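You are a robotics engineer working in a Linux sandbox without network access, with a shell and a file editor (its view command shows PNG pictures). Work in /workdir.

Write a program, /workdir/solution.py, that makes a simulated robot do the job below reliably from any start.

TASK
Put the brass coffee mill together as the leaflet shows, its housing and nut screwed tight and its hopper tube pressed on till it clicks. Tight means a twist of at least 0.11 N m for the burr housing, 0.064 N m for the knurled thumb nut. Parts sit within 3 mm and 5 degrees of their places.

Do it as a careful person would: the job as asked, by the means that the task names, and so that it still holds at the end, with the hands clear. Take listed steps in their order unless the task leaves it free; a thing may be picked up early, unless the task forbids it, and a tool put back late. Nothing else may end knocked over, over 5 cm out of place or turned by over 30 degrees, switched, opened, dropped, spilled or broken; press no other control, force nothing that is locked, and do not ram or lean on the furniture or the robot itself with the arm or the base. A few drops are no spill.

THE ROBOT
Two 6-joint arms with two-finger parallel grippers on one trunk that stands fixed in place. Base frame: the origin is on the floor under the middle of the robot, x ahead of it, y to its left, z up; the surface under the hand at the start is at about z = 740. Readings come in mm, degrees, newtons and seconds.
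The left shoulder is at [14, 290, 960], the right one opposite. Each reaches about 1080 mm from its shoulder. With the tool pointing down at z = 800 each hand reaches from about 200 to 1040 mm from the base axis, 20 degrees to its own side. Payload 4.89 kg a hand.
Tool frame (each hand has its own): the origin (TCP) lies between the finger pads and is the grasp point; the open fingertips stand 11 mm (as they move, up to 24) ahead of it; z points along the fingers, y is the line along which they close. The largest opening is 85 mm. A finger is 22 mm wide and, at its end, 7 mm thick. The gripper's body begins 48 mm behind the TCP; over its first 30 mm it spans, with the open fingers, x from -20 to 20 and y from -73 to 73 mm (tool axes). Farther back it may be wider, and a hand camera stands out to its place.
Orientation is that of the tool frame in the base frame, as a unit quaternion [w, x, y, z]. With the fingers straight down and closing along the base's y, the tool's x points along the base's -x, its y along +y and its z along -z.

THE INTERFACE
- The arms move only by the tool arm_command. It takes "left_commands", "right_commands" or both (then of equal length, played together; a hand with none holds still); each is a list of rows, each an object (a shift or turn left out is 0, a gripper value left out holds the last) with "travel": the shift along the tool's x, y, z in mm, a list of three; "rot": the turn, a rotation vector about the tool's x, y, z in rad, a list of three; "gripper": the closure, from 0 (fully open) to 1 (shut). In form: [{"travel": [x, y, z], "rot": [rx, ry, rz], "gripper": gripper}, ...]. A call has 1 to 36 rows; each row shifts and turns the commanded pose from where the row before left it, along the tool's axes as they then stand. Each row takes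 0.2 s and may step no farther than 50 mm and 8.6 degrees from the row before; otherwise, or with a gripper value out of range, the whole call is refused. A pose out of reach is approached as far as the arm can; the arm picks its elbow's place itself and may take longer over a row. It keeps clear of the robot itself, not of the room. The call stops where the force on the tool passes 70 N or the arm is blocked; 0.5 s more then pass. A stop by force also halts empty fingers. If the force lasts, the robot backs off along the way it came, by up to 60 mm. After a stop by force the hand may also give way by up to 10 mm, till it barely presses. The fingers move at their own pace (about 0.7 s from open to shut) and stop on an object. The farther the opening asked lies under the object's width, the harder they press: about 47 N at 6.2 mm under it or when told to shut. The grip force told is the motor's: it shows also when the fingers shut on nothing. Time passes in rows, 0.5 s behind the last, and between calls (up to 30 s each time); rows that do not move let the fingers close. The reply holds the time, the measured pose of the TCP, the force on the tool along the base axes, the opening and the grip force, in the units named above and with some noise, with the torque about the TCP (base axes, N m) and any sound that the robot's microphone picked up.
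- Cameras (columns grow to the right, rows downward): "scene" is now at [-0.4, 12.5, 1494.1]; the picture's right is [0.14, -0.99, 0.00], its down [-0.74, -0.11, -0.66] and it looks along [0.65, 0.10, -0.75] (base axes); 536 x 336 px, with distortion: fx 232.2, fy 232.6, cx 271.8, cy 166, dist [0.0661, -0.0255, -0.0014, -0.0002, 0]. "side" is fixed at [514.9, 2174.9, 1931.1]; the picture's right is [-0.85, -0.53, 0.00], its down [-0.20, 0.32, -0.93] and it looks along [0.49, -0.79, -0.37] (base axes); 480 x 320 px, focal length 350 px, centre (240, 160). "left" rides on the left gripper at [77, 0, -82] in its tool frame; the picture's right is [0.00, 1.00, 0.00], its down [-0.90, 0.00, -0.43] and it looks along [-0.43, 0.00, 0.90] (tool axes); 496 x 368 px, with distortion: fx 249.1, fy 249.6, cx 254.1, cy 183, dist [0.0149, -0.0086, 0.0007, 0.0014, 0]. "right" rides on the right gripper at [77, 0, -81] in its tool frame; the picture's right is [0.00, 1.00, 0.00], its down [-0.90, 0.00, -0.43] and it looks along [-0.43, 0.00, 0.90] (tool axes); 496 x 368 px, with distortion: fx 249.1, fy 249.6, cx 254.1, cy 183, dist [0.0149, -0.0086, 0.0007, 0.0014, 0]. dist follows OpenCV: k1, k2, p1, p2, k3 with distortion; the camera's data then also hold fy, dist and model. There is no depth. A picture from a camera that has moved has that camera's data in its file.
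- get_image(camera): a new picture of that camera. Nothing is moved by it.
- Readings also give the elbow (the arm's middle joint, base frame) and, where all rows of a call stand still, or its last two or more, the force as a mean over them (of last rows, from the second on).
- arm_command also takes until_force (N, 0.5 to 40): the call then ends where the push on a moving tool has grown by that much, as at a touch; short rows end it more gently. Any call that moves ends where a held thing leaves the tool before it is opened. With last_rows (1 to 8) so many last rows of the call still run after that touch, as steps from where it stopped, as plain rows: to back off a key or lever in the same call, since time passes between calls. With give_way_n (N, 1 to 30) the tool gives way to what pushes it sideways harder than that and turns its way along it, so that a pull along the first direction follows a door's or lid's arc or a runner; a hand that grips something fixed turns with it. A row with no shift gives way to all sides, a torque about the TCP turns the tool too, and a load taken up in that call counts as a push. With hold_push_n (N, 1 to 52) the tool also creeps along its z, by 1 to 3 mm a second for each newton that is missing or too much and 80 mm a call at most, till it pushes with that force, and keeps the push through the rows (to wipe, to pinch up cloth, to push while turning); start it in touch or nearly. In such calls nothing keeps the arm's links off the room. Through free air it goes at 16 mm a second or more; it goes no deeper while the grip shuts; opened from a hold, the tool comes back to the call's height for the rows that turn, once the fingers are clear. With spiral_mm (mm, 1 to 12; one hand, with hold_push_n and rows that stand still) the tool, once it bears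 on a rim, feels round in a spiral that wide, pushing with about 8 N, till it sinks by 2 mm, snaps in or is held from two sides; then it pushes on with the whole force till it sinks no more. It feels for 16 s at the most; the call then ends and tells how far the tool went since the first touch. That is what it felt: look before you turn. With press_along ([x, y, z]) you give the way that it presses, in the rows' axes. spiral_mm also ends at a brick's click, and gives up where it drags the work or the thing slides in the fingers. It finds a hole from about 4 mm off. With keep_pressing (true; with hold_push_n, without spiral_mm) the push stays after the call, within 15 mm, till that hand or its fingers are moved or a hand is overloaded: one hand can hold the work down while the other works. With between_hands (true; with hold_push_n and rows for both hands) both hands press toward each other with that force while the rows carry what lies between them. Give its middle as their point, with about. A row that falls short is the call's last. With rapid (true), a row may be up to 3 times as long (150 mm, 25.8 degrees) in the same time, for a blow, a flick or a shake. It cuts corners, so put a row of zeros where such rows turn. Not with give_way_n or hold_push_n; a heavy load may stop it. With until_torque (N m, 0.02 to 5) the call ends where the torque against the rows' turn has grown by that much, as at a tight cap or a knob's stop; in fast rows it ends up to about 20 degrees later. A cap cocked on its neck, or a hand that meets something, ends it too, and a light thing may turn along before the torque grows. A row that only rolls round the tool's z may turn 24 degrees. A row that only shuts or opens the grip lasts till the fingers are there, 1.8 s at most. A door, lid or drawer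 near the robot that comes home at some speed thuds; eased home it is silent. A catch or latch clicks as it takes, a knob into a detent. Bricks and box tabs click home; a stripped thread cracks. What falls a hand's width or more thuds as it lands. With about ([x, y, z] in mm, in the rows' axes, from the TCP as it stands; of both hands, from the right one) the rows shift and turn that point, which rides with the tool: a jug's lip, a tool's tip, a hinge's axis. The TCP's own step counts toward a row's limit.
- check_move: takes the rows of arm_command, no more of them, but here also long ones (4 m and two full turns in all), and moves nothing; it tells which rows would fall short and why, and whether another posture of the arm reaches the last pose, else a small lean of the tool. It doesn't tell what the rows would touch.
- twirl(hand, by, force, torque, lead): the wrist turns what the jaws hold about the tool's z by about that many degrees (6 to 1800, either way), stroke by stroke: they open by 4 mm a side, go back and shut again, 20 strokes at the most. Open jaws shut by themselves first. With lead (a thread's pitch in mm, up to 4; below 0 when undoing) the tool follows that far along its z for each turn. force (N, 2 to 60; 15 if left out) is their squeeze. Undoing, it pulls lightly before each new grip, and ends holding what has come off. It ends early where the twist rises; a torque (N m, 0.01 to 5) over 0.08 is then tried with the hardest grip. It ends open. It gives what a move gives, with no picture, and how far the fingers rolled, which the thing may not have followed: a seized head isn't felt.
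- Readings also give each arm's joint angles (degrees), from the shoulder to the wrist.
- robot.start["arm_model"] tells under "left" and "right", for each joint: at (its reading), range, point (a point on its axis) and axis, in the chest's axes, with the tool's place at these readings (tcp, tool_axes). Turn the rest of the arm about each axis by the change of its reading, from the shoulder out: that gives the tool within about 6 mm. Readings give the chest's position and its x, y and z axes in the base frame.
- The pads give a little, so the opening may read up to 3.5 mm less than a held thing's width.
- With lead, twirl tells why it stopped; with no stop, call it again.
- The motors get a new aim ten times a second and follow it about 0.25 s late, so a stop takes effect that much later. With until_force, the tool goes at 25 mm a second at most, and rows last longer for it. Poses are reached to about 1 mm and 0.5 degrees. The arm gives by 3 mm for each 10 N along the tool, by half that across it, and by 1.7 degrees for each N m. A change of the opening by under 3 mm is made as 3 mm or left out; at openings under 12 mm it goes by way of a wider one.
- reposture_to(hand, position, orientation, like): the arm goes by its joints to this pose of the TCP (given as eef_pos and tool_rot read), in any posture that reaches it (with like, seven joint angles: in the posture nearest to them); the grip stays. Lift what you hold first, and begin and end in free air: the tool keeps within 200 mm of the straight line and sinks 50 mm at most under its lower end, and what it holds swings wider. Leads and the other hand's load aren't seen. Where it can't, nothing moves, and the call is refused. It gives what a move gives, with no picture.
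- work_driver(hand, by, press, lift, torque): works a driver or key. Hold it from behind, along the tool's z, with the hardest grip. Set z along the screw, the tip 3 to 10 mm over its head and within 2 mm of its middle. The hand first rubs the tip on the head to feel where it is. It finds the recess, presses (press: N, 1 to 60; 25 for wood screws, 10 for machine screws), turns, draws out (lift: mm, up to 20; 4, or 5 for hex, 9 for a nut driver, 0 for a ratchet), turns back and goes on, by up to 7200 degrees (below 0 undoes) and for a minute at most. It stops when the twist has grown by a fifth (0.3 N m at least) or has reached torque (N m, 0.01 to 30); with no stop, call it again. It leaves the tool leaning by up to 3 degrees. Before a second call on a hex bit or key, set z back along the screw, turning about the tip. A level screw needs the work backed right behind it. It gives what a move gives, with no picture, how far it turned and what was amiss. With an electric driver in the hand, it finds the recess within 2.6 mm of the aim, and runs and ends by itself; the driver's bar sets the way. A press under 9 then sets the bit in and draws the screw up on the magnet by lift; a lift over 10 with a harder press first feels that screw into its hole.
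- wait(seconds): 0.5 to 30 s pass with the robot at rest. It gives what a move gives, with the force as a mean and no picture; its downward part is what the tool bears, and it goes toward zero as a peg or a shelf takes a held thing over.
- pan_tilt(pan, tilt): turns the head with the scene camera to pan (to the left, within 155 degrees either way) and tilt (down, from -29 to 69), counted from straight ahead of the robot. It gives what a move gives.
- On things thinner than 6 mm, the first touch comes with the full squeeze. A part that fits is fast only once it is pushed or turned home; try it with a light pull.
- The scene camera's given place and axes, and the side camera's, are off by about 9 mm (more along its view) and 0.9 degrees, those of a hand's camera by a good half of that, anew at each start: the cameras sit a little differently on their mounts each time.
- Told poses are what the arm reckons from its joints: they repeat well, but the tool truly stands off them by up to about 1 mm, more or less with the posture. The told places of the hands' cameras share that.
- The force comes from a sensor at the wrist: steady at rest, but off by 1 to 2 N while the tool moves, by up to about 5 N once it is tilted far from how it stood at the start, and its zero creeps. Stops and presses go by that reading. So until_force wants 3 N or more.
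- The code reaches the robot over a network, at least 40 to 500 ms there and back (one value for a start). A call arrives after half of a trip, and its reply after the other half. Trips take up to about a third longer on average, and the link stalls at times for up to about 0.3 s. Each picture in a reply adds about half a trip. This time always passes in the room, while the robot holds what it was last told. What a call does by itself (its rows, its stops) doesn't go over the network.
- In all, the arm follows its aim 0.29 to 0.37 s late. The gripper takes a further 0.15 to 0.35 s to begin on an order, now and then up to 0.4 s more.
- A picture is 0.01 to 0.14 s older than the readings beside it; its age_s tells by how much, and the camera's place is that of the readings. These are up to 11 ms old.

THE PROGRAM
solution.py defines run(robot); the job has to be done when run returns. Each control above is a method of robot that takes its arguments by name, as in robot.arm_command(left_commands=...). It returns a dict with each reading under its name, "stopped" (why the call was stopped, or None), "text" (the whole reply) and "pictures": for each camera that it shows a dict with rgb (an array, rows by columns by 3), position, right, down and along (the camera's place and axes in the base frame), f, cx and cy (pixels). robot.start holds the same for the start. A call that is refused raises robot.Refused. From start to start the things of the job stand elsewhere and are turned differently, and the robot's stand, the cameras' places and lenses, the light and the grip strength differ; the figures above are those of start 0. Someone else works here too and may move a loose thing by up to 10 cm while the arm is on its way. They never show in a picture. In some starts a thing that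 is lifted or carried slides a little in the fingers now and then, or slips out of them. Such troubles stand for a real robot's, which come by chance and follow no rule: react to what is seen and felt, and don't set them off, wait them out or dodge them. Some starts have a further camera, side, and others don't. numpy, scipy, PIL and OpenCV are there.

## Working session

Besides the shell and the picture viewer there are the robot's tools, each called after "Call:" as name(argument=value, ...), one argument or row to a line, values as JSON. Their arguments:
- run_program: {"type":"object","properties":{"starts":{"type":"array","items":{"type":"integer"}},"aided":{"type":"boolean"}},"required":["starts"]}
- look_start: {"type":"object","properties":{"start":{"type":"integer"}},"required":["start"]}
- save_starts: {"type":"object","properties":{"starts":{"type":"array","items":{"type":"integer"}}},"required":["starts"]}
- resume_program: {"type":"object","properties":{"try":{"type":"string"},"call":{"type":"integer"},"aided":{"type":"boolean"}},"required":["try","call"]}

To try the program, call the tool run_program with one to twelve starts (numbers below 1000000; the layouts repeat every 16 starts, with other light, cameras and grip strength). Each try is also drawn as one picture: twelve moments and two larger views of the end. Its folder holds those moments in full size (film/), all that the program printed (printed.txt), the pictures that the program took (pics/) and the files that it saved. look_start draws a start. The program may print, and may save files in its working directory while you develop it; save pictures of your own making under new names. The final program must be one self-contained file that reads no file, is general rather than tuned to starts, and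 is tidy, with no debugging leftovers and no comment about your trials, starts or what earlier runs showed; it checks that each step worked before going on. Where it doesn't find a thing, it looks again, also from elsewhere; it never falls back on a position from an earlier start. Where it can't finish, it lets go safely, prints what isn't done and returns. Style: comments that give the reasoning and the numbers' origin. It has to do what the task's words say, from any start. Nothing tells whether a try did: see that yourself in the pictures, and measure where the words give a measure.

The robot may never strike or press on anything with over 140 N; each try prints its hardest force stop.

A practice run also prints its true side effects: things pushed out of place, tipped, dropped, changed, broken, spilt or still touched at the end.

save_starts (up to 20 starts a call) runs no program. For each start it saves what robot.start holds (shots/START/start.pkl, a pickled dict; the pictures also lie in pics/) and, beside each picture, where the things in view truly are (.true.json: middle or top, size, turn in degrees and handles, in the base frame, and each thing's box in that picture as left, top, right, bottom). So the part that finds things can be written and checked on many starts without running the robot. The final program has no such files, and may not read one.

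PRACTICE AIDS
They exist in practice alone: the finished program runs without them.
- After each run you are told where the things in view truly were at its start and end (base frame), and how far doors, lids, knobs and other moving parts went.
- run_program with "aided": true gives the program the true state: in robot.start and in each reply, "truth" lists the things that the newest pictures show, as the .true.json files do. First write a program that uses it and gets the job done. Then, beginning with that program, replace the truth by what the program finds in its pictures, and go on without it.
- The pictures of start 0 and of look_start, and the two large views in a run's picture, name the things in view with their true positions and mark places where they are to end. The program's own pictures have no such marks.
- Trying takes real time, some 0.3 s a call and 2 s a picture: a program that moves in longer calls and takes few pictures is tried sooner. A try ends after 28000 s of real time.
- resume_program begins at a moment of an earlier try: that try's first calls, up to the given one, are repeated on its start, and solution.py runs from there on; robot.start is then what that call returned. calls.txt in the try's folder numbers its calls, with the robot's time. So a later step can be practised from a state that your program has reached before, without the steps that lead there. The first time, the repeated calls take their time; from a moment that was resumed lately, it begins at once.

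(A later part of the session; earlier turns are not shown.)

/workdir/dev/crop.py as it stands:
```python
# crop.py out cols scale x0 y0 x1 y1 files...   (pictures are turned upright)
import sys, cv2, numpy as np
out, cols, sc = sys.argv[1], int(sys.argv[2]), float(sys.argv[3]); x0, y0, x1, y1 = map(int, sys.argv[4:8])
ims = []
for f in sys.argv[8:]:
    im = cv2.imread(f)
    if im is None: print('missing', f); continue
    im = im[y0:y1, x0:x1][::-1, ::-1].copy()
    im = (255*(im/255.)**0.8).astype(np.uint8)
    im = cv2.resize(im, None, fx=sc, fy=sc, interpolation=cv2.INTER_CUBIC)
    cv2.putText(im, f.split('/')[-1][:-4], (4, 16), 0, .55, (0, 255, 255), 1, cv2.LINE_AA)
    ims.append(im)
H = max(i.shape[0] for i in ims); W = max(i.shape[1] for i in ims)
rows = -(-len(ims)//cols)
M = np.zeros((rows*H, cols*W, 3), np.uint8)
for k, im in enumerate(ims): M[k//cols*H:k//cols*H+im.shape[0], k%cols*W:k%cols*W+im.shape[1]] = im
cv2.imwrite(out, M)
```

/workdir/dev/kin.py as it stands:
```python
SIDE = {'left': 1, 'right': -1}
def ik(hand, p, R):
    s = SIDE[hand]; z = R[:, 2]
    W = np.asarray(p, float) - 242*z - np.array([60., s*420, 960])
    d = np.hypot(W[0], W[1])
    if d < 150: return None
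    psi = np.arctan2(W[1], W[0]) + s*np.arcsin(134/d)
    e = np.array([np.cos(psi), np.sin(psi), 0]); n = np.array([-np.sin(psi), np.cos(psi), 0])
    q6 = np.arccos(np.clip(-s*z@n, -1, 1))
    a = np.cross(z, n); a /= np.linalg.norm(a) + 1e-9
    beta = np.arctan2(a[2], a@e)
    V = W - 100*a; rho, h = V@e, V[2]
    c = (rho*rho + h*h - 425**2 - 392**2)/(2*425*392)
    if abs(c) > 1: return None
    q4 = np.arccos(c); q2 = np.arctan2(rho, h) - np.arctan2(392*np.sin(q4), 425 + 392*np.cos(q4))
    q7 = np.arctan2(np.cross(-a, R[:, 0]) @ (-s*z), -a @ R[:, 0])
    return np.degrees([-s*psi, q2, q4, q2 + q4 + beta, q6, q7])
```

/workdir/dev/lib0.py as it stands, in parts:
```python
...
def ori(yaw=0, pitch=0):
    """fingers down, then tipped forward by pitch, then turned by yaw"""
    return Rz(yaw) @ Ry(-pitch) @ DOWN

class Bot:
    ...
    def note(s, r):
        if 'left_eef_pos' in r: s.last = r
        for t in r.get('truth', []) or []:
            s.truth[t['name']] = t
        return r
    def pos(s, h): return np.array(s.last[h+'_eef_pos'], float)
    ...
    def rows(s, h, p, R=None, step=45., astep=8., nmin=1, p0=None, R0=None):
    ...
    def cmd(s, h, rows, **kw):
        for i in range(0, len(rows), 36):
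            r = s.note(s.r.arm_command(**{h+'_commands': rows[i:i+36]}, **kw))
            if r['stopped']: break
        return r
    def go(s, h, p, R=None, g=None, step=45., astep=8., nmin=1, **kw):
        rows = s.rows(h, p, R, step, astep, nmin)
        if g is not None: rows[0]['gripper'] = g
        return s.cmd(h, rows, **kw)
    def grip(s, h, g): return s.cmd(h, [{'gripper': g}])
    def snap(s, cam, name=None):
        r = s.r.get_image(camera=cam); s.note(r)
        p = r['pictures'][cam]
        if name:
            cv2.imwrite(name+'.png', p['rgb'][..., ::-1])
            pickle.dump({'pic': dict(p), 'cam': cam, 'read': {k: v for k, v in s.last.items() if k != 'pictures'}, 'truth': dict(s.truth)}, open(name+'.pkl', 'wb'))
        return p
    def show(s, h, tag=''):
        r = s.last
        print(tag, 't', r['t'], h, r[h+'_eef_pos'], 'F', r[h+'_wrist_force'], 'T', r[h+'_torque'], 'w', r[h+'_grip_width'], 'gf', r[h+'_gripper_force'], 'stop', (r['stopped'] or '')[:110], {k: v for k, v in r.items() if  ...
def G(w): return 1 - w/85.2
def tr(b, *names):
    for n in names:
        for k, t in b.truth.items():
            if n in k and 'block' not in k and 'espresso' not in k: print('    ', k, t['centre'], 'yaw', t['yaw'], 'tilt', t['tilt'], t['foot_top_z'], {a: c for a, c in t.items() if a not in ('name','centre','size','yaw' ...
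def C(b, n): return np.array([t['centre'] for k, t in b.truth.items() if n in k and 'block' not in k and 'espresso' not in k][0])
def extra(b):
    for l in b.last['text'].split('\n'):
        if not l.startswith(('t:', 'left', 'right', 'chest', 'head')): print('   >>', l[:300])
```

Call:
resume_program(
  try="runs/014_start8",
  call=146,
  aided=true,
)

```text
start 8: the program ran to its end; ended at 351 s after 45 calls; force stops 0; side effects: none; picture: runs/015_start8/film.png
truly, at the start (base frame, mm): mill cup middle [627.0, 138.0, 762.0], turned -147.0 degrees; burr spindle middle [659.0, -31.0, 813.0], turned -117.0 degrees; ring burr middle [528.0, -56.0, 752.0], turned 120.0 degrees; domed lid middle [750.0, 133.0, 750.0], turned 141.0 degrees; mill crank middle [732.0, -210.0, 756.0], turned -124.0 degrees; burr housing middle [704.0, 406.0, 756.0], turned 176.0 degrees; hopper tube middle [601.0, 359.0, 765.0], turned -160.0 degrees; knurled thumb nut middle [821.0, 202.0, 746.0], turned 157.0 degrees; spindle block middle [659.0, -31.0, 749.0], turned -117.0 degrees
truly, at the end (base frame, mm): mill cup middle [630.0, 138.0, 762.0], turned 178.0 degrees; burr spindle middle [630.0, 139.0, 849.0], turned -98.0 degrees; ring burr middle [629.0, 138.0, 809.0], turned -168.0 degrees; domed lid middle [704.0, 47.0, 750.0], turned 139.0 degrees; mill crank middle [757.0, -205.0, 749.0], turned -79.0 degrees; burr housing middle [630.0, 138.0, 794.0], turned 123.0 degrees; hopper tube middle [630.0, 138.0, 840.0], turned 109.0 degrees; knurled thumb nut middle [821.0, 202.0, 746.0], turned 157.0 degrees; spindle block middle [658.0, -31.0, 749.0], turned -117.0 degrees
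139.0 tilt 0 [740.0, 761.0] 
crank t 308.2 right [752.0, -182.4, 766.9] F [1.1, 0.0, 0.9] T [-0.02, 0.17, 0.0] w 16.0 gf 42.7 stop  
     mill crank [733.0, -210.0, 756.0] yaw -125.0 tilt 0 [740.0, 772.0] 
     mill crank [757.0, -205.0, 749.0] yaw -79.0 tilt 90 [738.0, 759.0] 
     burr spindle [630.0, 139.0, 849.0] yaw -98.0 tilt 0 [781.0, 917.0] 
down t 316.3 right [574.0, 339.2, 959.8] F [-3.5, -6.0, -4.2] T [0.54, -0.21, 0.03] w 0.0 gf 34.9 stop stopped in row 2 (right hand): the force on the tool changed by as much as was asked (hand on the other arm);  
     mill crank [757.0, -205.0, 749.0] yaw -79.0 tilt 90 [738.0, 759.0] 
     burr spindle [630.0, 139.0, 849.0] yaw -98.0 tilt 0 [781.0, 917.0] 
press t 318.5 right [572.0, 336.8, 959.9] F [-1.5, -6.3, -2.4] T [0.7, -0.09, -0.11] w 0.0 gf 35.0 stop  
turn t 320.8 right [569.7, 337.1, 959.2] F [-6.3, -2.6, -1.7] T [0.25, -0.61, 0.1] w 0.0 gf 34.8 stop  
    -79.0 -98.0
turn t 323.1 right [568.6, 338.0, 959.4] F [-8.9, -1.6, -2.2] T [0.09, -0.82, 0.2] w 0.0 gf 34.8 stop  
    -79.0 -98.0
turn t 325.4 right [567.6, 339.5, 959.9] F [-12.2, -1.6, -3.2] T [0.07, -1.08, 0.3] w 0.0 gf 34.5 stop  
    -79.0 -98.0
turn t 327.7 right [571.7, 334.2, 960.4] F [0.0, 0.5, 0.4] T [-0.08, 0.02, -0.01] w 0.0 gf 34.6 stop  
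    -79.0 -98.0
turn t 330.0 right [571.7, 333.9, 960.3] F [-0.1, 0.3, 0.1] T [-0.03, 0.01, -0.05] w 0.0 gf 34.5 stop  
    -79.0 -98.0
turn t 332.3 right [571.3, 333.8, 960.6] F [0.8, 0.5, -0.6] T [-0.04, 0.11, -0.02] w 0.0 gf 35.3 stop  
    -79.0 -98.0
turn t 334.6 right [571.2, 333.7, 960.2] F [0.6, 0.1, 0.2] T [0.0, 0.1, -0.03] w 0.0 gf 35.0 stop  
    -79.0 -98.0
turn t 336.9 right [571.4, 333.5, 960.1] F [0.2, 0.5, 1.2] T [-0.07, 0.03, -0.03] w 0.0 gf 34.0 stop  
    -79.0 -98.0
turn t 339.1 right [571.6, 333.5, 960.6] F [0.2, 0.5, 0.1] T [-0.05, 0.04, -0.04] w 0.0 gf 34.5 stop  
    -79.0 -98.0
turn t 341.5 right [571.5, 333.6, 960.4] F [-0.3, 0.4, 0.0] T [-0.09, -0.05, -0.03] w 0.0 gf 34.9 stop  
    -79.0 -98.0
turn t 343.8 right [571.2, 333.6, 960.4] F [0.2, 0.1, 0.1] T [-0.01, 0.04, -0.02] w 0.0 gf 34.7 stop  
    -79.0 -98.0
turn t 346.1 right [571.5, 333.7, 960.5] F [0.5, 0.5, -0.3] T [-0.07, 0.07, -0.01] w 0.0 gf 34.1 stop  
    -79.0 -98.0
down t 349.9 right [571.6, 333.7, 945.0] F [0.5, 0.0, 0.4] T [-0.01, 0.08, 0.0] w 0.0 gf 35.0 stop  
     mill crank [757.0, -205.0, 749.0] yaw -79.0 tilt 90 [738.0, 759.0] 
     burr spindle [630.0, 139.0, 849.0] yaw -98.0 tilt 0 [781.0, 917.0]
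```

```bash
cd /workdir; R=$(ls -d runs/* | tail -1); cut -c1-130 $R/printed.txt | head -36; tail -n 1 $R/calls.txt;  python3 dev/crop.py pics/m.png 6 1.7 174 120 334 320 $R/{lid_above,lid_on,crank_open,crank_above,crank_touch,crank_on}.png
```

```text
relax t 262.1 left [629.6, 143.0, 847.5] F [0.9, 2.4, -0.3] T [0.06, 0.11, -0.22] w 50.0 gf 39.9 stop  
     hopper tube [630.0, 138.0, 840.0] yaw 109.0 tilt 0 [803.0, 878.0] 
     burr spindle [630.0, 139.0, 849.0] yaw -98.0 tilt 0 [781.0, 917.0] 
lid t 274.3 left [749.9, 134.2, 767.8] F [-0.4, 1.1, 0.8] T [-0.16, -0.08, 0.02] w 0.0 gf 29.5 stop  
     domed lid [704.0, 47.0, 750.0] yaw 139.0 tilt 0 [740.0, 761.0] 
     hopper tube [630.0, 138.0, 840.0] yaw 109.0 tilt 0 [803.0, 878.0] 
     domed lid [704.0, 47.0, 750.0] yaw 139.0 tilt 0 [740.0, 761.0] 
     burr spindle [630.0, 139.0, 849.0] yaw -98.0 tilt 0 [781.0, 917.0] 
down t 286.8 left [556.3, 229.8, 893.5] F [0.0, 1.0, 0.5] T [-0.15, 0.01, 0.03] w 0.0 gf 29.4 stop  
     domed lid [704.0, 47.0, 750.0] yaw 139.0 tilt 0 [740.0, 761.0] 
     burr spindle [630.0, 139.0, 849.0] yaw -98.0 tilt 0 [781.0, 917.0] 
press t 289.0 left [556.3, 229.7, 891.5] F [0.4, 0.5, 0.3] T [-0.06, 0.06, 0.01] w 0.0 gf 29.5 stop  
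     domed lid [704.0, 47.0, 750.0] yaw 139.0 tilt 0 [740.0, 761.0] 
press t 290.7 left [556.0, 229.7, 889.6] F [-0.4, 1.2, 0.1] T [-0.14, -0.05, 0.02] w 0.0 gf 29.3 stop  
     domed lid [704.0, 47.0, 750.0] yaw 139.0 tilt 0 [740.0, 761.0] 
press t 292.4 left [556.3, 229.6, 887.3] F [-0.6, 1.0, 0.7] T [-0.13, -0.08, 0.03] w 0.0 gf 29.8 stop  
     domed lid [704.0, 47.0, 750.0] yaw 139.0 tilt 0 [740.0, 761.0] 
crank t 308.2 right [752.0, -182.4, 766.9] F [1.1, 0.0, 0.9] T [-0.02, 0.17, 0.0] w 16.0 gf 42.7 stop  
     mill crank [733.0, -210.0, 756.0] yaw -125.0 tilt 0 [740.0, 772.0] 
     mill crank [757.0, -205.0, 749.0] yaw -79.0 tilt 90 [738.0, 759.0] 
     burr spindle [630.0, 139.0, 849.0] yaw -98.0 tilt 0 [781.0, 917.0] 
down t 316.3 right [574.0, 339.2, 959.8] F [-3.5, -6.0, -4.2] T [0.54, -0.21, 0.03] w 0.0 gf 34.9 stop stopped in row 2 (right han
     mill crank [757.0, -205.0, 749.0] yaw -79.0 tilt 90 [738.0, 759.0] 
     burr spindle [630.0, 139.0, 849.0] yaw -98.0 tilt 0 [781.0, 917.0] 
press t 318.5 right [572.0, 336.8, 959.9] F [-1.5, -6.3, -2.4] T [0.7, -0.09, -0.11] w 0.0 gf 35.0 stop  
turn t 320.8 right [569.7, 337.1, 959.2] F [-6.3, -2.6, -1.7] T [0.25, -0.61, 0.1] w 0.0 gf 34.8 stop  
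    -79.0 -98.0
turn t 323.1 right [568.6, 338.0, 959.4] F [-8.9, -1.6, -2.2] T [0.09, -0.82, 0.2] w 0.0 gf 34.8 stop  
    -79.0 -98.0
turn t 325.4 right [567.6, 339.5, 959.9] F [-12.2, -1.6, -3.2] T [0.07, -1.08, 0.3] w 0.0 gf 34.5 stop  
    -79.0 -98.0
turn t 327.7 right [571.7, 334.2, 960.4] F [0.0, 0.5, 0.4] T [-0.08, 0.02, -0.01] w 0.0 gf 34.6 stop  
    -79.0 -98.0
turn t 330.0 right [571.7, 333.9, 960.3] F [-0.1, 0.3, 0.1] T [-0.03, 0.01, -0.05] w 0.0 gf 34.5 stop  
    -79.0 -98.0
turn t 332.3 right [571.3, 333.8, 960.6] F [0.8, 0.5, -0.6] T [-0.04, 0.11, -0.02] w 0.0 gf 35.3 stop  
191 350.3 s get_image
```

View /workdir/pics/m.png

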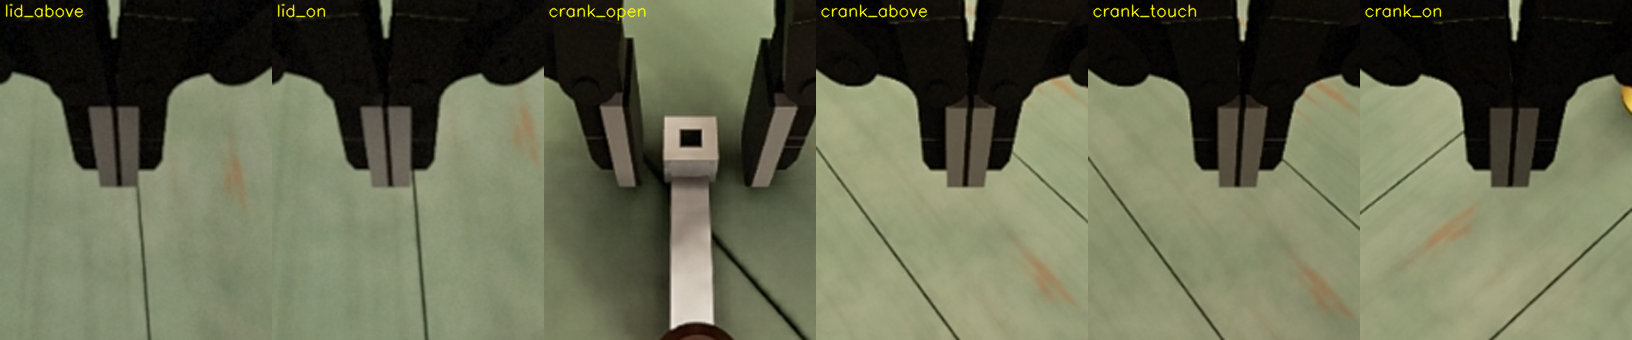

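```bash
cd /workdir
sed -i "s/if r\['stopped'\]: break/if r['stopped'] or r.get('heard'):\n                if 'as was asked' not in (r['stopped'] or ''): print('   !!', r['stopped'], r.get('heard'))\n                if r['stopped']: break/" dev/lib0.py
cat > dev/e5.py <<'EOF'
def HUB(b):
    t = C(b, 'crank'); y = b.truth['mill crank']['yaw']; e = np.array([np.cos(np.radians(y)), np.sin(np.radians(y)), 0]); return t - 35.3*e, y
def run(robot):
    b = Bot(robot); h = 'left'
    b.cmd(h, b.rows(h, b.pos(h) + [0,0,11]) + [{}]*3)
    b.grip(h, G(70)); b.cmd(h, [{'travel': [0,0,-25]}]*3); b.go(h, b.pos(h) + [0,0,120])
    c = C(b, 'tube')
    for k in range(3):
        t = C(b, 'lid')
        b.go(h, [t[0], t[1], 1000], ori(90), g=G(64))
        for z in (900, 860, 820, 790, 768.5):
            print(b.pos(h), C(b, 'lid'))
            if np.linalg.norm(C(b, 'lid') - t) > 3: break
            b.go(h, [t[0], t[1], z], step=25)
        if np.linalg.norm(C(b, 'lid') - t) < 3: break
        b.go(h, [t[0], t[1], 1000])
    b.grip(h, 1); b.show(h, 'lid')
    b.go(h, [t[0], t[1], 965]); b.go(h, [c[0], c[1], 965]); d = c - C(b, 'lid'); d[2] = -10
    if np.linalg.norm(d) > 20: return
    b.go(h, b.pos(h) + d); b.snap(h, 'lid_above'); tr(b, 'lid', 'spindle')
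    b.go(h, b.pos(h) + [0,0,-62], step=2, until_force=4); b.show(h, 'down'); tr(b, 'lid'); b.snap(h, 'lid_on')
    b.cmd(h, [{'travel': [0,0,2]}]*3 + [{}]*3); b.show(h, 'press'); tr(b, 'lid')
    b.cmd(h, [{'travel': [0,0,-6]}]); b.grip(h, G(64)); b.go(h, [c[0], c[1], 990]); b.go(h, [500, 450, 1050], ori(0))
    h = 'right'; hub, y = HUB(b)
    R = ori(y+180)
    b.go(h, [hub[0], hub[1], 1000], R, g=G(32)); b.go(h, [hub[0], hub[1], 766.5], step=25); b.grip(h, 1); b.show(h, 'crank'); tr(b, 'crank')
    for z in (780, 820, 965):
        b.go(h, [hub[0], hub[1], z], step=20); tr(b, 'crank')
    b.go(h, [c[0], c[1], 965], ori(60), step=20)
    hub, y = HUB(b)
    d = C(b, 'spindle') - hub; d[2] = -15
    if np.linalg.norm(d) > 25: return
    b.go(h, b.pos(h) + d); b.snap(h, 'crank_above'); tr(b, 'crank', 'spindle')
    b.go(h, b.pos(h) + [0,0,-36], step=1, until_force=3); b.show(h, 'down'); tr(b, 'crank', 'spindle'); b.snap(h, 'crank_touch')
EOF
cat dev/lib0.py dev/kin.py dev/e5.py > solution.py
```

```text
(no output)
```

Call:
resume_program(
  try="runs/014_start8",
  call=146,
  aided=true,
)

```text
start 8: the program ran to its end; ended at 334 s after 39 calls; force stops 0; side effects: gmill crank is still touched; picture: runs/016_start8/film.png
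truly, at the start (base frame, mm): mill cup middle [627.0, 138.0, 762.0], turned -147.0 degrees; burr spindle middle [659.0, -31.0, 813.0], turned -117.0 degrees; ring burr middle [528.0, -56.0, 752.0], turned 120.0 degrees; domed lid middle [750.0, 133.0, 750.0], turned 141.0 degrees; mill crank middle [732.0, -210.0, 756.0], turned -124.0 degrees; burr housing middle [704.0, 406.0, 756.0], turned 176.0 degrees; hopper tube middle [601.0, 359.0, 765.0], turned -160.0 degrees; knurled thumb nut middle [821.0, 202.0, 746.0], turned 157.0 degrees; spindle block middle [659.0, -31.0, 749.0], turned -117.0 degrees
truly, at the end (base frame, mm): mill cup middle [630.0, 138.0, 762.0], turned 178.0 degrees; burr spindle middle [630.0, 139.0, 849.0], turned -98.0 degrees; domed lid middle [630.0, 139.0, 882.0], turned 139.0 degrees; mill crank middle [612.0, 109.0, 919.0], turned -120.0 degrees; burr housing middle [630.0, 138.0, 794.0], turned 123.0 degrees; hopper tube middle [630.0, 138.0, 840.0], turned 109.0 degrees; knurled thumb nut middle [821.0, 202.0, 746.0], turned 157.0 degrees; spindle block middle [658.0, -31.0, 749.0], turned -117.0 degrees; leaflet middle [971.0, 97.0, 873.0], turned -82.0 degrees
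[ 749.7  132.1 1000.6] [750. 133. 750.]
[750.5 133.2 899.3] [750. 133. 750.]
[749.7 133.  860.1] [750. 133. 750.]
[749.9 132.9 820.3] [750. 133. 750.]
[749.9 133.3 789.7] [720.  78. 751.]
[704.1  47.1 999.7] [704.  47. 750.]
[704.3  46.9 899.8] [704.  47. 750.]
[704.   46.5 860.7] [704.  47. 750.]
[704.   46.5 819.2] [704.  47. 750.]
[704.   47.6 790.5] [704.  47. 750.]
lid t 287.3 left [703.9, 46.1, 768.4] F [0.0, 1.7, 0.4] T [-0.2, 0.0, 0.03] w 50.8 gf 42.4 stop  
     domed lid [630.0, 138.0, 936.0] yaw 139.0 tilt 0 [926.0, 947.0] 
     burr spindle [630.0, 139.0, 849.0] yaw -98.0 tilt 0 [781.0, 917.0] 
down t 299.2 left [630.7, 137.0, 900.0] F [-0.3, 0.8, 0.5] T [-0.12, -0.05, 0.03] w 50.8 gf 42.3 stop stopped in row 30 (left hand): the force on the tool changed by as much as was asked; the commanded pose now l 
     domed lid [630.0, 138.0, 882.0] yaw 139.0 tilt 0 [872.0, 893.0] 
press t 301.8 left [630.8, 136.9, 899.9] F [-3.2, 2.0, 13.2] T [-0.07, 0.09, 0.03] w 50.8 gf 42.6 stop  
     domed lid [630.0, 138.0, 882.0] yaw 139.0 tilt 0 [872.0, 893.0] 
crank t 316.6 right [750.4, -180.1, 766.0] F [0.8, -0.1, 0.6] T [-0.01, 0.12, 0.0] w 16.0 gf 42.9 stop  
     mill crank [731.0, -209.0, 756.0] yaw -123.0 tilt 0 [740.0, 772.0] 
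     mill crank [733.0, -210.0, 769.0] yaw -123.0 tilt 0 [753.0, 785.0] 
     mill crank [733.0, -210.0, 810.0] yaw -123.0 tilt 0 [794.0, 826.0] 
     mill crank [733.0, -209.0, 955.0] yaw -123.0 tilt 0 [939.0, 971.0] 
     mill crank [612.0, 109.0, 940.0] yaw -120.0 tilt 0 [923.0, 956.0] 
     burr spindle [630.0, 139.0, 849.0] yaw -98.0 tilt 0 [781.0, 917.0] 
down t 333.3 right [629.0, 138.6, 929.3] F [0.3, -0.1, 0.6] T [-0.02, 0.06, -0.01] w 16.0 gf 43.2 stop stopped in row 23 (right hand): the force on the tool changed by as much as was asked; the commanded pose now  
     mill crank [612.0, 109.0, 919.0] yaw -120.0 tilt 0 [903.0, 935.0] 
     burr spindle [630.0, 139.0, 849.0] yaw -98.0 tilt 0 [780.0, 917.0]
```

```bash
cd /workdir; R=$(ls -d runs/* | tail -1); cut -c1-150 $R/printed.txt | head -14; tail -n 1 $R/calls.txt
```

```text
[ 749.7  132.1 1000.6] [750. 133. 750.]
[750.5 133.2 899.3] [750. 133. 750.]
[749.7 133.  860.1] [750. 133. 750.]
[749.9 132.9 820.3] [750. 133. 750.]
[749.9 133.3 789.7] [720.  78. 751.]
[704.1  47.1 999.7] [704.  47. 750.]
[704.3  46.9 899.8] [704.  47. 750.]
[704.   46.5 860.7] [704.  47. 750.]
[704.   46.5 819.2] [704.  47. 750.]
[704.   47.6 790.5] [704.  47. 750.]
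lid t 287.3 left [703.9, 46.1, 768.4] F [0.0, 1.7, 0.4] T [-0.2, 0.0, 0.03] w 50.8 gf 42.4 stop  
     domed lid [630.0, 138.0, 936.0] yaw 139.0 tilt 0 [926.0, 947.0] 
     burr spindle [630.0, 139.0, 849.0] yaw -98.0 tilt 0 [781.0, 917.0] 
down t 299.2 left [630.7, 137.0, 900.0] F [-0.3, 0.8, 0.5] T [-0.12, -0.05, 0.03] w 50.8 gf 42.3 stop stopped in row 30 (left hand): the force on the 
185 333.6 s get_image
```

```bash
cd /workdir
cat > dev/e5.py <<'EOF'
def run(robot):
    b = Bot(robot); h = 'right'
    b.cmd(h, [{'travel': [0,0,3]}] + [{}]*3); b.show(h, 'press'); z = b.pos(h)[2]
    for i in range(12):
        b.cmd(h, [{'rot': [0,0,np.radians(2)]}]*4 + [{}]*3); print(b.pos(h), b.last[h+'_wrist_force'], b.truth['mill crank']['yaw'], b.truth['burr spindle']['yaw'])
        if b.pos(h)[2] < z - 1: break
    b.go(h, b.pos(h) + [0,0,-15], step=1, until_force=5); b.show(h, 'down'); tr(b, 'crank', 'spindle'); b.snap(h, 'crank_on')
    b.grip(h, G(32)); b.go(h, b.pos(h) + [0,0,70]); tr(b, 'crank'); b.go(h, [500, -350, 1050], ori(0))
    h = 'left'; t = C(b, 'nut'); c = C(b, 'spindle')
    b.go(h, [t[0], t[1], 1000], ori(0), g=G(36)); b.go(h, [t[0], t[1], 767], step=25); b.grip(h, 1); b.show(h, 'nut')
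    b.go(h, [t[0], t[1], 965], step=25); b.go(h, [c[0], c[1], 965], ori(120), step=25); d = c - C(b, 'nut'); d[2] = -12
    if np.linalg.norm(d) > 20: return
    b.go(h, b.pos(h) + d); b.snap(h, 'nut_above'); tr(b, 'nut')
    b.go(h, b.pos(h) + [0,0,-30], step=1, until_force=3); b.show(h, 'down'); tr(b, 'nut', 'crank'); b.snap(h, 'nut_touch')
    b.cmd(h, [{'travel': [0,0,4]}] + [{}]*3); b.show(h, 'press')
    for i in range(8):
        b.cmd(h, [{'rot': [0,0,np.radians(7.5)]}]*4 + [{}]*3); print(b.pos(h), b.last[h+'_wrist_force'], b.last[h+'_torque'], b.truth['knurled thumb nut']['yaw'], b.truth['mill crank']['yaw'], b.truth['burr spindle']['yaw'])
EOF
cat dev/lib0.py dev/kin.py dev/e5.py > solution.py
```

```text
(no output)
```

Call:
resume_program(
  try="runs/016_start8",
  call=185,
  aided=true,
)

```text
start 8: the program ran to its end; ended at 415 s after 36 calls; force stops 0; side effects: gmill nut is still touched; picture: runs/017_start8/film.png
truly, at the start (base frame, mm): mill cup middle [627.0, 138.0, 762.0], turned -147.0 degrees; burr spindle middle [659.0, -31.0, 813.0], turned -117.0 degrees; ring burr middle [528.0, -56.0, 752.0], turned 120.0 degrees; domed lid middle [750.0, 133.0, 750.0], turned 141.0 degrees; mill crank middle [732.0, -210.0, 756.0], turned -124.0 degrees; burr housing middle [704.0, 406.0, 756.0], turned 176.0 degrees; hopper tube middle [601.0, 359.0, 765.0], turned -160.0 degrees; knurled thumb nut middle [821.0, 202.0, 746.0], turned 157.0 degrees; spindle block middle [659.0, -31.0, 749.0], turned -117.0 degrees
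truly, at the end (base frame, mm): mill cup middle [630.0, 138.0, 762.0], turned 178.0 degrees; domed lid middle [630.0, 139.0, 882.0], turned 108.0 degrees; mill crank middle [597.0, 154.0, 907.0], turned 155.0 degrees; burr housing middle [630.0, 138.0, 794.0], turned 92.0 degrees; hopper tube middle [630.0, 138.0, 840.0], turned 77.0 degrees; knurled thumb nut middle [630.0, 139.0, 918.0], turned 28.0 degrees; spindle block middle [658.0, -31.0, 749.0], turned -117.0 degrees; leaflet middle [971.0, 97.0, 873.0], turned -82.0 degrees
press t 335.4 right [629.2, 138.7, 929.5] F [0.0, -0.8, 5.8] T [-0.01, 0.09, 0.0] w 16.0 gf 42.8 stop  
[629.1 138.8 929.4] [-0.1, -0.4, 5.7] -127.0 -107.0
[629.3 138.9 929.3] [-0.1, -0.6, 5.7] -135.0 -115.0
[629.4 139.  929.2] [0.1, 0.1, 6.2] -143.0 -124.0
[629.4 138.6 929.1] [1.0, 1.2, 5.6] -151.0 -132.0
[629.2 139.1 929.1] [0.5, 0.2, 5.5] -160.0 -141.0
[629.  139.2 929.1] [1.4, 0.5, 3.8] -167.0 -149.0
[628.9 138.5 929.1] [0.9, 0.3, 3.6] -175.0 -157.0
[629.1 139.1 929.1] [1.0, -0.1, 3.6] 176.0 -165.0
[628.5 139.  929. ] [0.7, 0.4, 3.9] 168.0 -173.0
[629.  138.8 929. ] [0.1, 0.1, 3.5] 160.0 179.0
[629.4 138.9 929. ] [0.6, 1.0, 4.0] 152.0 170.0
[629.4 139.  929. ] [0.4, 1.0, 3.3] 144.0 162.0
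down t 364.6 right [629.3, 138.7, 929.0] F [0.7, 0.7, 0.6] T [-0.1, 0.09, -0.04] w 16.0 gf 42.5 stop stopped in row 4 (right hand): the force on the tool changed by as much as was asked; the commanded pose now l 
     mill crank [601.0, 158.0, 918.0] yaw 144.0 tilt 1 [902.0, 935.0] 
     burr spindle [630.0, 138.0, 848.0] yaw 162.0 tilt 0 [780.0, 917.0] 
     mill crank [595.0, 151.0, 914.0] yaw 160.0 tilt 8 [892.0, 935.0] 
nut t 381.2 left [821.2, 201.2, 766.1] F [-0.5, 1.2, -0.1] T [-0.18, -0.07, 0.03] w 20.0 gf 43.1 stop  
     knurled thumb nut [629.0, 139.0, 934.0] yaw -89.0 tilt 0 [927.0, 940.0] 
down t 393.8 left [630.3, 139.3, 938.7] F [-0.2, 1.0, 0.0] T [-0.15, -0.01, 0.02] w 19.5 gf 42.6 stop stopped in row 18 (left hand): the force on the tool changed by as much as was asked; the commanded pose now l 
     knurled thumb nut [630.0, 139.0, 919.0] yaw -89.0 tilt 0 [913.0, 926.0] 
     mill crank [596.0, 151.0, 907.0] yaw 161.0 tilt 7 [885.0, 928.0] 
press t 396.0 left [630.7, 139.1, 938.6] F [-0.8, 1.2, 8.3] T [-0.13, 0.08, 0.02] w 19.5 gf 42.6 stop  
[630.7 139.1 938.5] [-1.0, 1.8, 8.8] [-0.15, 0.09, 0.01] -120.0 161.0 160.0
[630.5 139.4 938.5] [-0.7, 0.8, 8.2] [-0.04, -0.03, 0.01] -150.0 160.0 160.0
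[630.1 139.7 938.4] [0.4, 0.5, 8.3] [-0.14, -0.01, 0.01] 179.0 159.0 159.0
[630.3 139.2 938.2] [-0.7, 1.3, 6.6] [-0.21, -0.01, 0.0] 149.0 158.0 158.0
[630.5 139.2 938.1] [0.1, 1.8, 6.5] [-0.26, 0.06, 0.01] 119.0 158.0 158.0
[630.8 139.3 938. ] [0.2, 1.3, 6.5] [-0.25, -0.01, 0.01] 88.0 157.0 157.0
[630.8 138.9 937.9] [-0.6, 1.4, 6.2] [-0.11, 0.14, 0.01] 58.0 156.0 156.0
[630.5 139.1 937.8] [-0.1, 1.6, 6.4] [-0.15, 0.01, 0.01] 28.0 155.0 155.0
```

```bash
cd /workdir; R=$(ls -d runs/* | tail -1); cut -c1-130 $R/printed.txt | head -20; tail -n 12 $R/calls.txt | head -3
```

```text
press t 335.4 right [629.2, 138.7, 929.5] F [0.0, -0.8, 5.8] T [-0.01, 0.09, 0.0] w 16.0 gf 42.8 stop  
[629.1 138.8 929.4] [-0.1, -0.4, 5.7] -127.0 -107.0
[629.3 138.9 929.3] [-0.1, -0.6, 5.7] -135.0 -115.0
[629.4 139.  929.2] [0.1, 0.1, 6.2] -143.0 -124.0
[629.4 138.6 929.1] [1.0, 1.2, 5.6] -151.0 -132.0
[629.2 139.1 929.1] [0.5, 0.2, 5.5] -160.0 -141.0
[629.  139.2 929.1] [1.4, 0.5, 3.8] -167.0 -149.0
[628.9 138.5 929.1] [0.9, 0.3, 3.6] -175.0 -157.0
[629.1 139.1 929.1] [1.0, -0.1, 3.6] 176.0 -165.0
[628.5 139.  929. ] [0.7, 0.4, 3.9] 168.0 -173.0
[629.  138.8 929. ] [0.1, 0.1, 3.5] 160.0 179.0
[629.4 138.9 929. ] [0.6, 1.0, 4.0] 152.0 170.0
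[629.4 139.  929. ] [0.4, 1.0, 3.3] 144.0 162.0
down t 364.6 right [629.3, 138.7, 929.0] F [0.7, 0.7, 0.6] T [-0.1, 0.09, -0.04] w 16.0 gf 42.5 stop stopped in row 4 (right hand)
     mill crank [601.0, 158.0, 918.0] yaw 144.0 tilt 1 [902.0, 935.0] 
     burr spindle [630.0, 138.0, 848.0] yaw 162.0 tilt 0 [780.0, 917.0] 
     mill crank [595.0, 151.0, 914.0] yaw 160.0 tilt 8 [892.0, 935.0] 
nut t 381.2 left [821.2, 201.2, 766.1] F [-0.5, 1.2, -0.1] T [-0.18, -0.07, 0.03] w 20.0 gf 43.1 stop  
     knurled thumb nut [629.0, 139.0, 934.0] yaw -89.0 tilt 0 [927.0, 940.0] 
down t 393.8 left [630.3, 139.3, 938.7] F [-0.2, 1.0, 0.0] T [-0.15, -0.01, 0.02] w 19.5 gf 42.6 stop stopped in row 18 (left hand
210 389.2 s get_image
211 393.8 s arm_command
212 394.1 s get_image
```

```bash
cd /workdir
cat > dev/e5.py <<'EOF'
def run(robot):
    b = Bot(robot); h = 'left'
    b.cmd(h, [{'travel': [0,0,-3]}] + [{}]*3); b.show(h, 'relax')
    for i in range(10):
        r = b.note(robot.twirl(hand=h, by=360, lead=1.25)); b.show(h, 'twirl'); extra(b); tr(b, 'nut', 'crank'); print(r['left_joint angles'][-1])
        if abs(b.truth['mill crank']['yaw'] - 150) > 80: break
EOF
cat dev/lib0.py dev/kin.py dev/e5.py > solution.py; tail -1 runs/017*/calls.txt
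```

```text
221 414.4 s arm_command
```

Call:
resume_program(
  try="runs/017_start8",
  call=221,
  aided=true,
)

```text
start 8: the program ran to its end; ended at 444 s after 2 calls; force stops 0; side effects: none; picture: runs/018_start8/film.png
truly, at the start (base frame, mm): mill cup middle [627.0, 138.0, 762.0], turned -147.0 degrees; burr spindle middle [659.0, -31.0, 813.0], turned -117.0 degrees; ring burr middle [528.0, -56.0, 752.0], turned 120.0 degrees; domed lid middle [750.0, 133.0, 750.0], turned 141.0 degrees; mill crank middle [732.0, -210.0, 756.0], turned -124.0 degrees; burr housing middle [704.0, 406.0, 756.0], turned 176.0 degrees; hopper tube middle [601.0, 359.0, 765.0], turned -160.0 degrees; knurled thumb nut middle [821.0, 202.0, 746.0], turned 157.0 degrees; spindle block middle [659.0, -31.0, 749.0], turned -117.0 degrees
truly, at the end (base frame, mm): mill cup middle [629.0, 139.0, 762.0], turned 176.0 degrees; burr spindle middle [629.0, 139.0, 848.0], turned -109.0 degrees; domed lid middle [629.0, 139.0, 882.0], turned 105.0 degrees; mill crank middle [617.0, 104.0, 907.0], turned -110.0 degrees; burr housing middle [629.0, 139.0, 794.0], turned 90.0 degrees; hopper tube middle [629.0, 139.0, 840.0], turned 76.0 degrees; knurled thumb nut middle [629.0, 138.0, 918.0], turned 36.0 degrees; spindle block middle [658.0, -31.0, 749.0], turned -117.0 degrees; leaflet middle [971.0, 97.0, 873.0], turned -82.0 degrees
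relax t 416.0 left [630.5, 139.6, 938.2] F [0.4, 1.2, 0.7] T [-0.28, -0.07, 0.02] w 20.0 gf 43.3 stop  
twirl t 443.8 left [630.8, 139.5, 938.2] F [-0.1, 1.3, -0.1] T [-0.18, -0.01, 0.0] w 29.5 gf 0.0 stop  
   >> fingers rolled: 360.0
   >> strokes: 3
     knurled thumb nut [629.0, 138.0, 918.0] yaw 36.0 tilt 1 [912.0, 925.0] 
     mill crank [617.0, 104.0, 907.0] yaw -110.0 tilt 8 [885.0, 929.0] 
-105.8
```

```bash
cd /workdir; cat > dev/e5.py <<'EOF'
def run(robot):
    b = Bot(robot); h = 'right'
    y = b.truth['mill crank']['yaw']; e = np.array([np.cos(np.radians(y)), np.sin(np.radians(y)), 0]); c = C(b, 'nut')
    R = ori(y+180, 70); k = c + 68.5*e; k[2] = 903; p = k - 10*R[:,2]
    b.go(h, p - 100*R[:,2] + [0,0,60], R, g=G(34)); b.go(h, p - 60*R[:,2], R); b.go(h, p, R, step=10, until_force=5); b.show(h, 'fork'); print(b.last['right_joint angles']); b.snap(h, 'fork0')
    h = 'left'
    for i in range(8):
        t0 = time.time()
        r = b.note(robot.twirl(hand=h, by=720, lead=1.25, torque=0.1)); b.show(h, 'twirl %.0f' % (time.time()-t0)); extra(b); tr(b, 'nut', 'crank')
        if r['fingers rolled'] < 700: break
    print([k for k in r]); b.snap('right', 'fork1')
    b.grip(h, 1); b.note(robot.wait(seconds=1)); b.show(h); b.show('right')
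    for i in range(14):
        r = b.cmd(h, [{'rot': [0,0,np.radians(2)]}]*2 + [{}]*4); print(r[h+'_torque'][2], r['right_wrist_force'], b.truth['knurled thumb nut']['yaw'], b.truth['mill crank']['yaw'], b.truth['burr spindle']['yaw'])
EOF
cat dev/lib0.py dev/kin.py dev/e5.py > solution.py; tail -1 runs/018*/calls.txt
```

```text
223 443.8 s twirl
```

Call:
resume_program(
  try="runs/018_start8",
  call=223,
  aided=true,
)

```text
start 8: the program ran to its end; ended at 631 s after 24 calls; force stops 0; side effects: gmill crank is still touched; gmill nut is still touched; picture: runs/019_start8/film.png
truly, at the start (base frame, mm): mill cup middle [627.0, 138.0, 762.0], turned -147.0 degrees; burr spindle middle [659.0, -31.0, 813.0], turned -117.0 degrees; ring burr middle [528.0, -56.0, 752.0], turned 120.0 degrees; domed lid middle [750.0, 133.0, 750.0], turned 141.0 degrees; mill crank middle [732.0, -210.0, 756.0], turned -124.0 degrees; burr housing middle [704.0, 406.0, 756.0], turned 176.0 degrees; hopper tube middle [601.0, 359.0, 765.0], turned -160.0 degrees; knurled thumb nut middle [821.0, 202.0, 746.0], turned 157.0 degrees; spindle block middle [659.0, -31.0, 749.0], turned -117.0 degrees
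truly, at the end (base frame, mm): mill cup middle [630.0, 138.0, 763.0], turned 176.0 degrees; domed lid middle [632.0, 135.0, 883.0], turned 104.0 degrees; mill crank middle [614.0, 104.0, 910.0], turned -121.0 degrees; burr housing middle [630.0, 138.0, 795.0], turned 90.0 degrees; hopper tube middle [631.0, 137.0, 841.0], turned 75.0 degrees; knurled thumb nut middle [633.0, 134.0, 914.0], turned -13.0 degrees; spindle block middle [658.0, -31.0, 749.0], turned -117.0 degrees; leaflet middle [971.0, 97.0, 873.0], turned -82.0 degrees
fork t 452.7 right [602.3, 64.6, 906.7] F [-2.6, 2.2, -0.4] T [-0.03, -0.17, -0.42] w 35.2 gf 0.2 stop  
[15.9, 45.2, 0.0, 109.8, 213.1, 40.6, -25.1]
twirl 97 t 502.8 left [628.8, 139.4, 936.2] F [-0.2, 1.2, -0.6] T [-0.17, -0.03, 0.01] w 29.5 gf 0.1 stop  
   >> fingers rolled: 720.0
   >> strokes: 5
     knurled thumb nut [629.0, 138.0, 916.0] yaw 43.0 tilt 0 [910.0, 923.0] 
     mill crank [613.0, 106.0, 907.0] yaw -117.0 tilt 7 [886.0, 928.0] 
twirl 98 t 552.9 left [629.6, 140.0, 934.9] F [0.1, 1.6, -0.1] T [-0.22, 0.02, 0.02] w 30.8 gf 0.2 stop  
   >> fingers rolled: 720.0
   >> strokes: 5
     knurled thumb nut [629.0, 138.0, 914.0] yaw 50.0 tilt 0 [908.0, 921.0] 
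     mill crank [613.0, 106.0, 907.0] yaw -117.0 tilt 6 [886.0, 928.0] 
twirl 91 t 597.6 left [629.7, 138.7, 933.8] F [-0.2, 1.1, 0.6] T [-0.14, -0.02, 0.02] w 30.5 gf 0.0 stop the twist at the wrist rose to the torque asked for 
   >> fingers rolled: 418.0
   >> strokes: 5
   >> stopped: the twist at the wrist rose to the torque asked for
     knurled thumb nut [629.0, 138.0, 913.0] yaw -7.0 tilt 1 [907.0, 920.0] 
     mill crank [614.0, 106.0, 909.0] yaw -116.0 tilt 1 [892.0, 926.0] 
['stopped', 'text', 't', 'left_eef_pos', 'left_tool_rot', 'left_wrist_force', 'left_mean force', 'left_torque', 'left_grip_width', 'left_gripper_force', 'left_joint angles', 'left_elbow', 'right_eef_pos', 'right_tool_rot', 'right_wrist_force', 'right_mean force', 'right_torque', 'right_grip_width', 'right_gripper_force', 'right_joint angles', 'right_elbow', 'chest position', 'chest axes', 'head pan, tilt', 'fingers rolled', 'strokes', 'truth', 'pictures']
 t 601.4 left [629.7, 138.7, 933.9] F [-0.2, 1.0, 0.5] T [-0.13, -0.04, 0.02] w 19.5 gf 42.8 stop  
 t 601.4 right [602.3, 64.3, 906.8] F [-2.2, 3.0, -0.1] T [-0.11, -0.14, -0.42] w 32.8 gf 0.1 stop  
0.28 [-6.0, 5.3, 0.1] -10.0 -118.0 -122.0
0.34 [-6.7, 5.4, 0.1] -11.0 -119.0 -122.0
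0.26 [-5.8, 4.5, 0.9] -11.0 -119.0 -122.0
0.26 [-5.9, 4.4, 1.0] -12.0 -120.0 -122.0
0.17 [-5.0, 3.5, 0.8] -11.0 -119.0 -122.0
0.15 [-4.2, 3.4, 1.0] -11.0 -119.0 -122.0
0.03 [-3.2, 2.9, 0.0] -10.0 -119.0 -122.0
0.13 [-3.9, 3.4, 0.4] -10.0 -119.0 -122.0
0.25 [-5.8, 4.0, -0.1] -11.0 -119.0 -122.0
0.36 [-7.0, 4.5, 0.4] -13.0 -120.0 -122.0
0.38 [-7.6, 4.6, 0.4] -13.0 -121.0 -122.0
0.35 [-7.5, 3.7, 0.2] -13.0 -121.0 -122.0
0.32 [-7.4, 2.6, -0.4] -14.0 -122.0 -122.0
0.24 [-5.9, 2.9, 0.0] -13.0 -121.0 -122.0
```

```bash
cd /workdir; R=$(ls -d runs/* | tail -1); cut -c1-190 $R/printed.txt | head -n -16;  python3 dev/crop.py pics/m.png 2 1.5 0 0 496 368 $R/{fork0,fork1}.png
```

```text
fork t 452.7 right [602.3, 64.6, 906.7] F [-2.6, 2.2, -0.4] T [-0.03, -0.17, -0.42] w 35.2 gf 0.2 stop  
[15.9, 45.2, 0.0, 109.8, 213.1, 40.6, -25.1]
twirl 97 t 502.8 left [628.8, 139.4, 936.2] F [-0.2, 1.2, -0.6] T [-0.17, -0.03, 0.01] w 29.5 gf 0.1 stop  
   >> fingers rolled: 720.0
   >> strokes: 5
     knurled thumb nut [629.0, 138.0, 916.0] yaw 43.0 tilt 0 [910.0, 923.0] 
     mill crank [613.0, 106.0, 907.0] yaw -117.0 tilt 7 [886.0, 928.0] 
twirl 98 t 552.9 left [629.6, 140.0, 934.9] F [0.1, 1.6, -0.1] T [-0.22, 0.02, 0.02] w 30.8 gf 0.2 stop  
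   >> fingers rolled: 720.0
   >> strokes: 5
     knurled thumb nut [629.0, 138.0, 914.0] yaw 50.0 tilt 0 [908.0, 921.0] 
     mill crank [613.0, 106.0, 907.0] yaw -117.0 tilt 6 [886.0, 928.0] 
twirl 91 t 597.6 left [629.7, 138.7, 933.8] F [-0.2, 1.1, 0.6] T [-0.14, -0.02, 0.02] w 30.5 gf 0.0 stop the twist at the wrist rose to the torque asked for 
   >> fingers rolled: 418.0
   >> strokes: 5
   >> stopped: the twist at the wrist rose to the torque asked for
     knurled thumb nut [629.0, 138.0, 913.0] yaw -7.0 tilt 1 [907.0, 920.0] 
     mill crank [614.0, 106.0, 909.0] yaw -116.0 tilt 1 [892.0, 926.0] 
['stopped', 'text', 't', 'left_eef_pos', 'left_tool_rot', 'left_wrist_force', 'left_mean force', 'left_torque', 'left_grip_width', 'left_gripper_force', 'left_joint angles', 'left_elbow', 'r
```

View /workdir/pics/m.png

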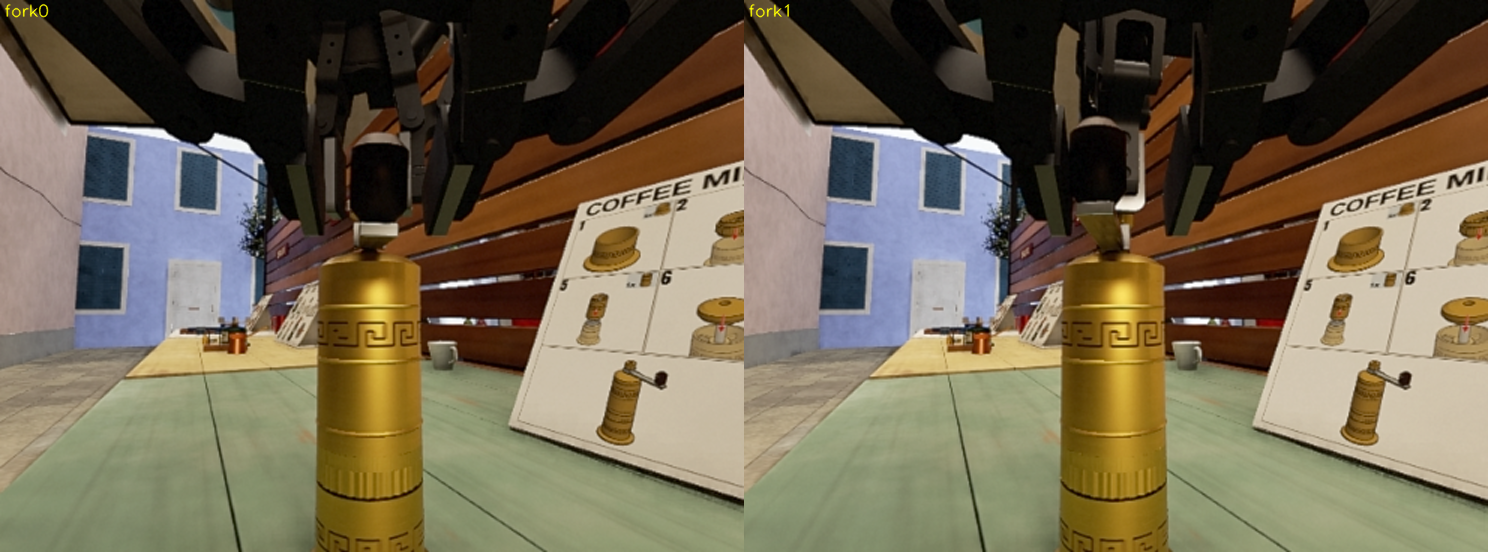

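```bash
cd /workdir
cat > dev/e5.py <<'EOF'
def run(robot):
    b = Bot(robot); h = 'left'
    def P(tag):
        r = b.last; t = b.truth
        print(tag, r['t'], r[h+'_eef_pos'], r[h+'_wrist_force'], r[h+'_torque'][2], r[h+'_grip_width'], t['burr housing']['yaw'], t['mill cup']['yaw'], t['burr housing']['foot_top_z'], (r['stopped'] or '')[:50])
    for i in range(4):
        b.cmd(h, [{'travel': [0,0,2.5]}] + [{}]*2); P('push')
    for k in range(4):
        for i in range(4):
            r = b.cmd(h, [{'rot': [0,0,np.radians(10)], 'travel': [0,0,2/36]}]*6+[{}]*2); P('turn')
            if abs(b.truth['mill cup']['yaw'] + 147) > 40: return
        b.cmd(h, [{'travel': [0,0,-10]}]); P('relax'); b.grip(h, G(60))
        b.cmd(h, [{'rot': [0,0,np.radians(-23.9)]}]*10); b.grip(h, 1); P('regrip')
        b.cmd(h, [{'travel': [0,0,2.5]}]*4 + [{}]*2); P('push')
EOF
cat dev/lib0.py dev/kin.py dev/e5.py > solution.py
```

```text
(no output)
```

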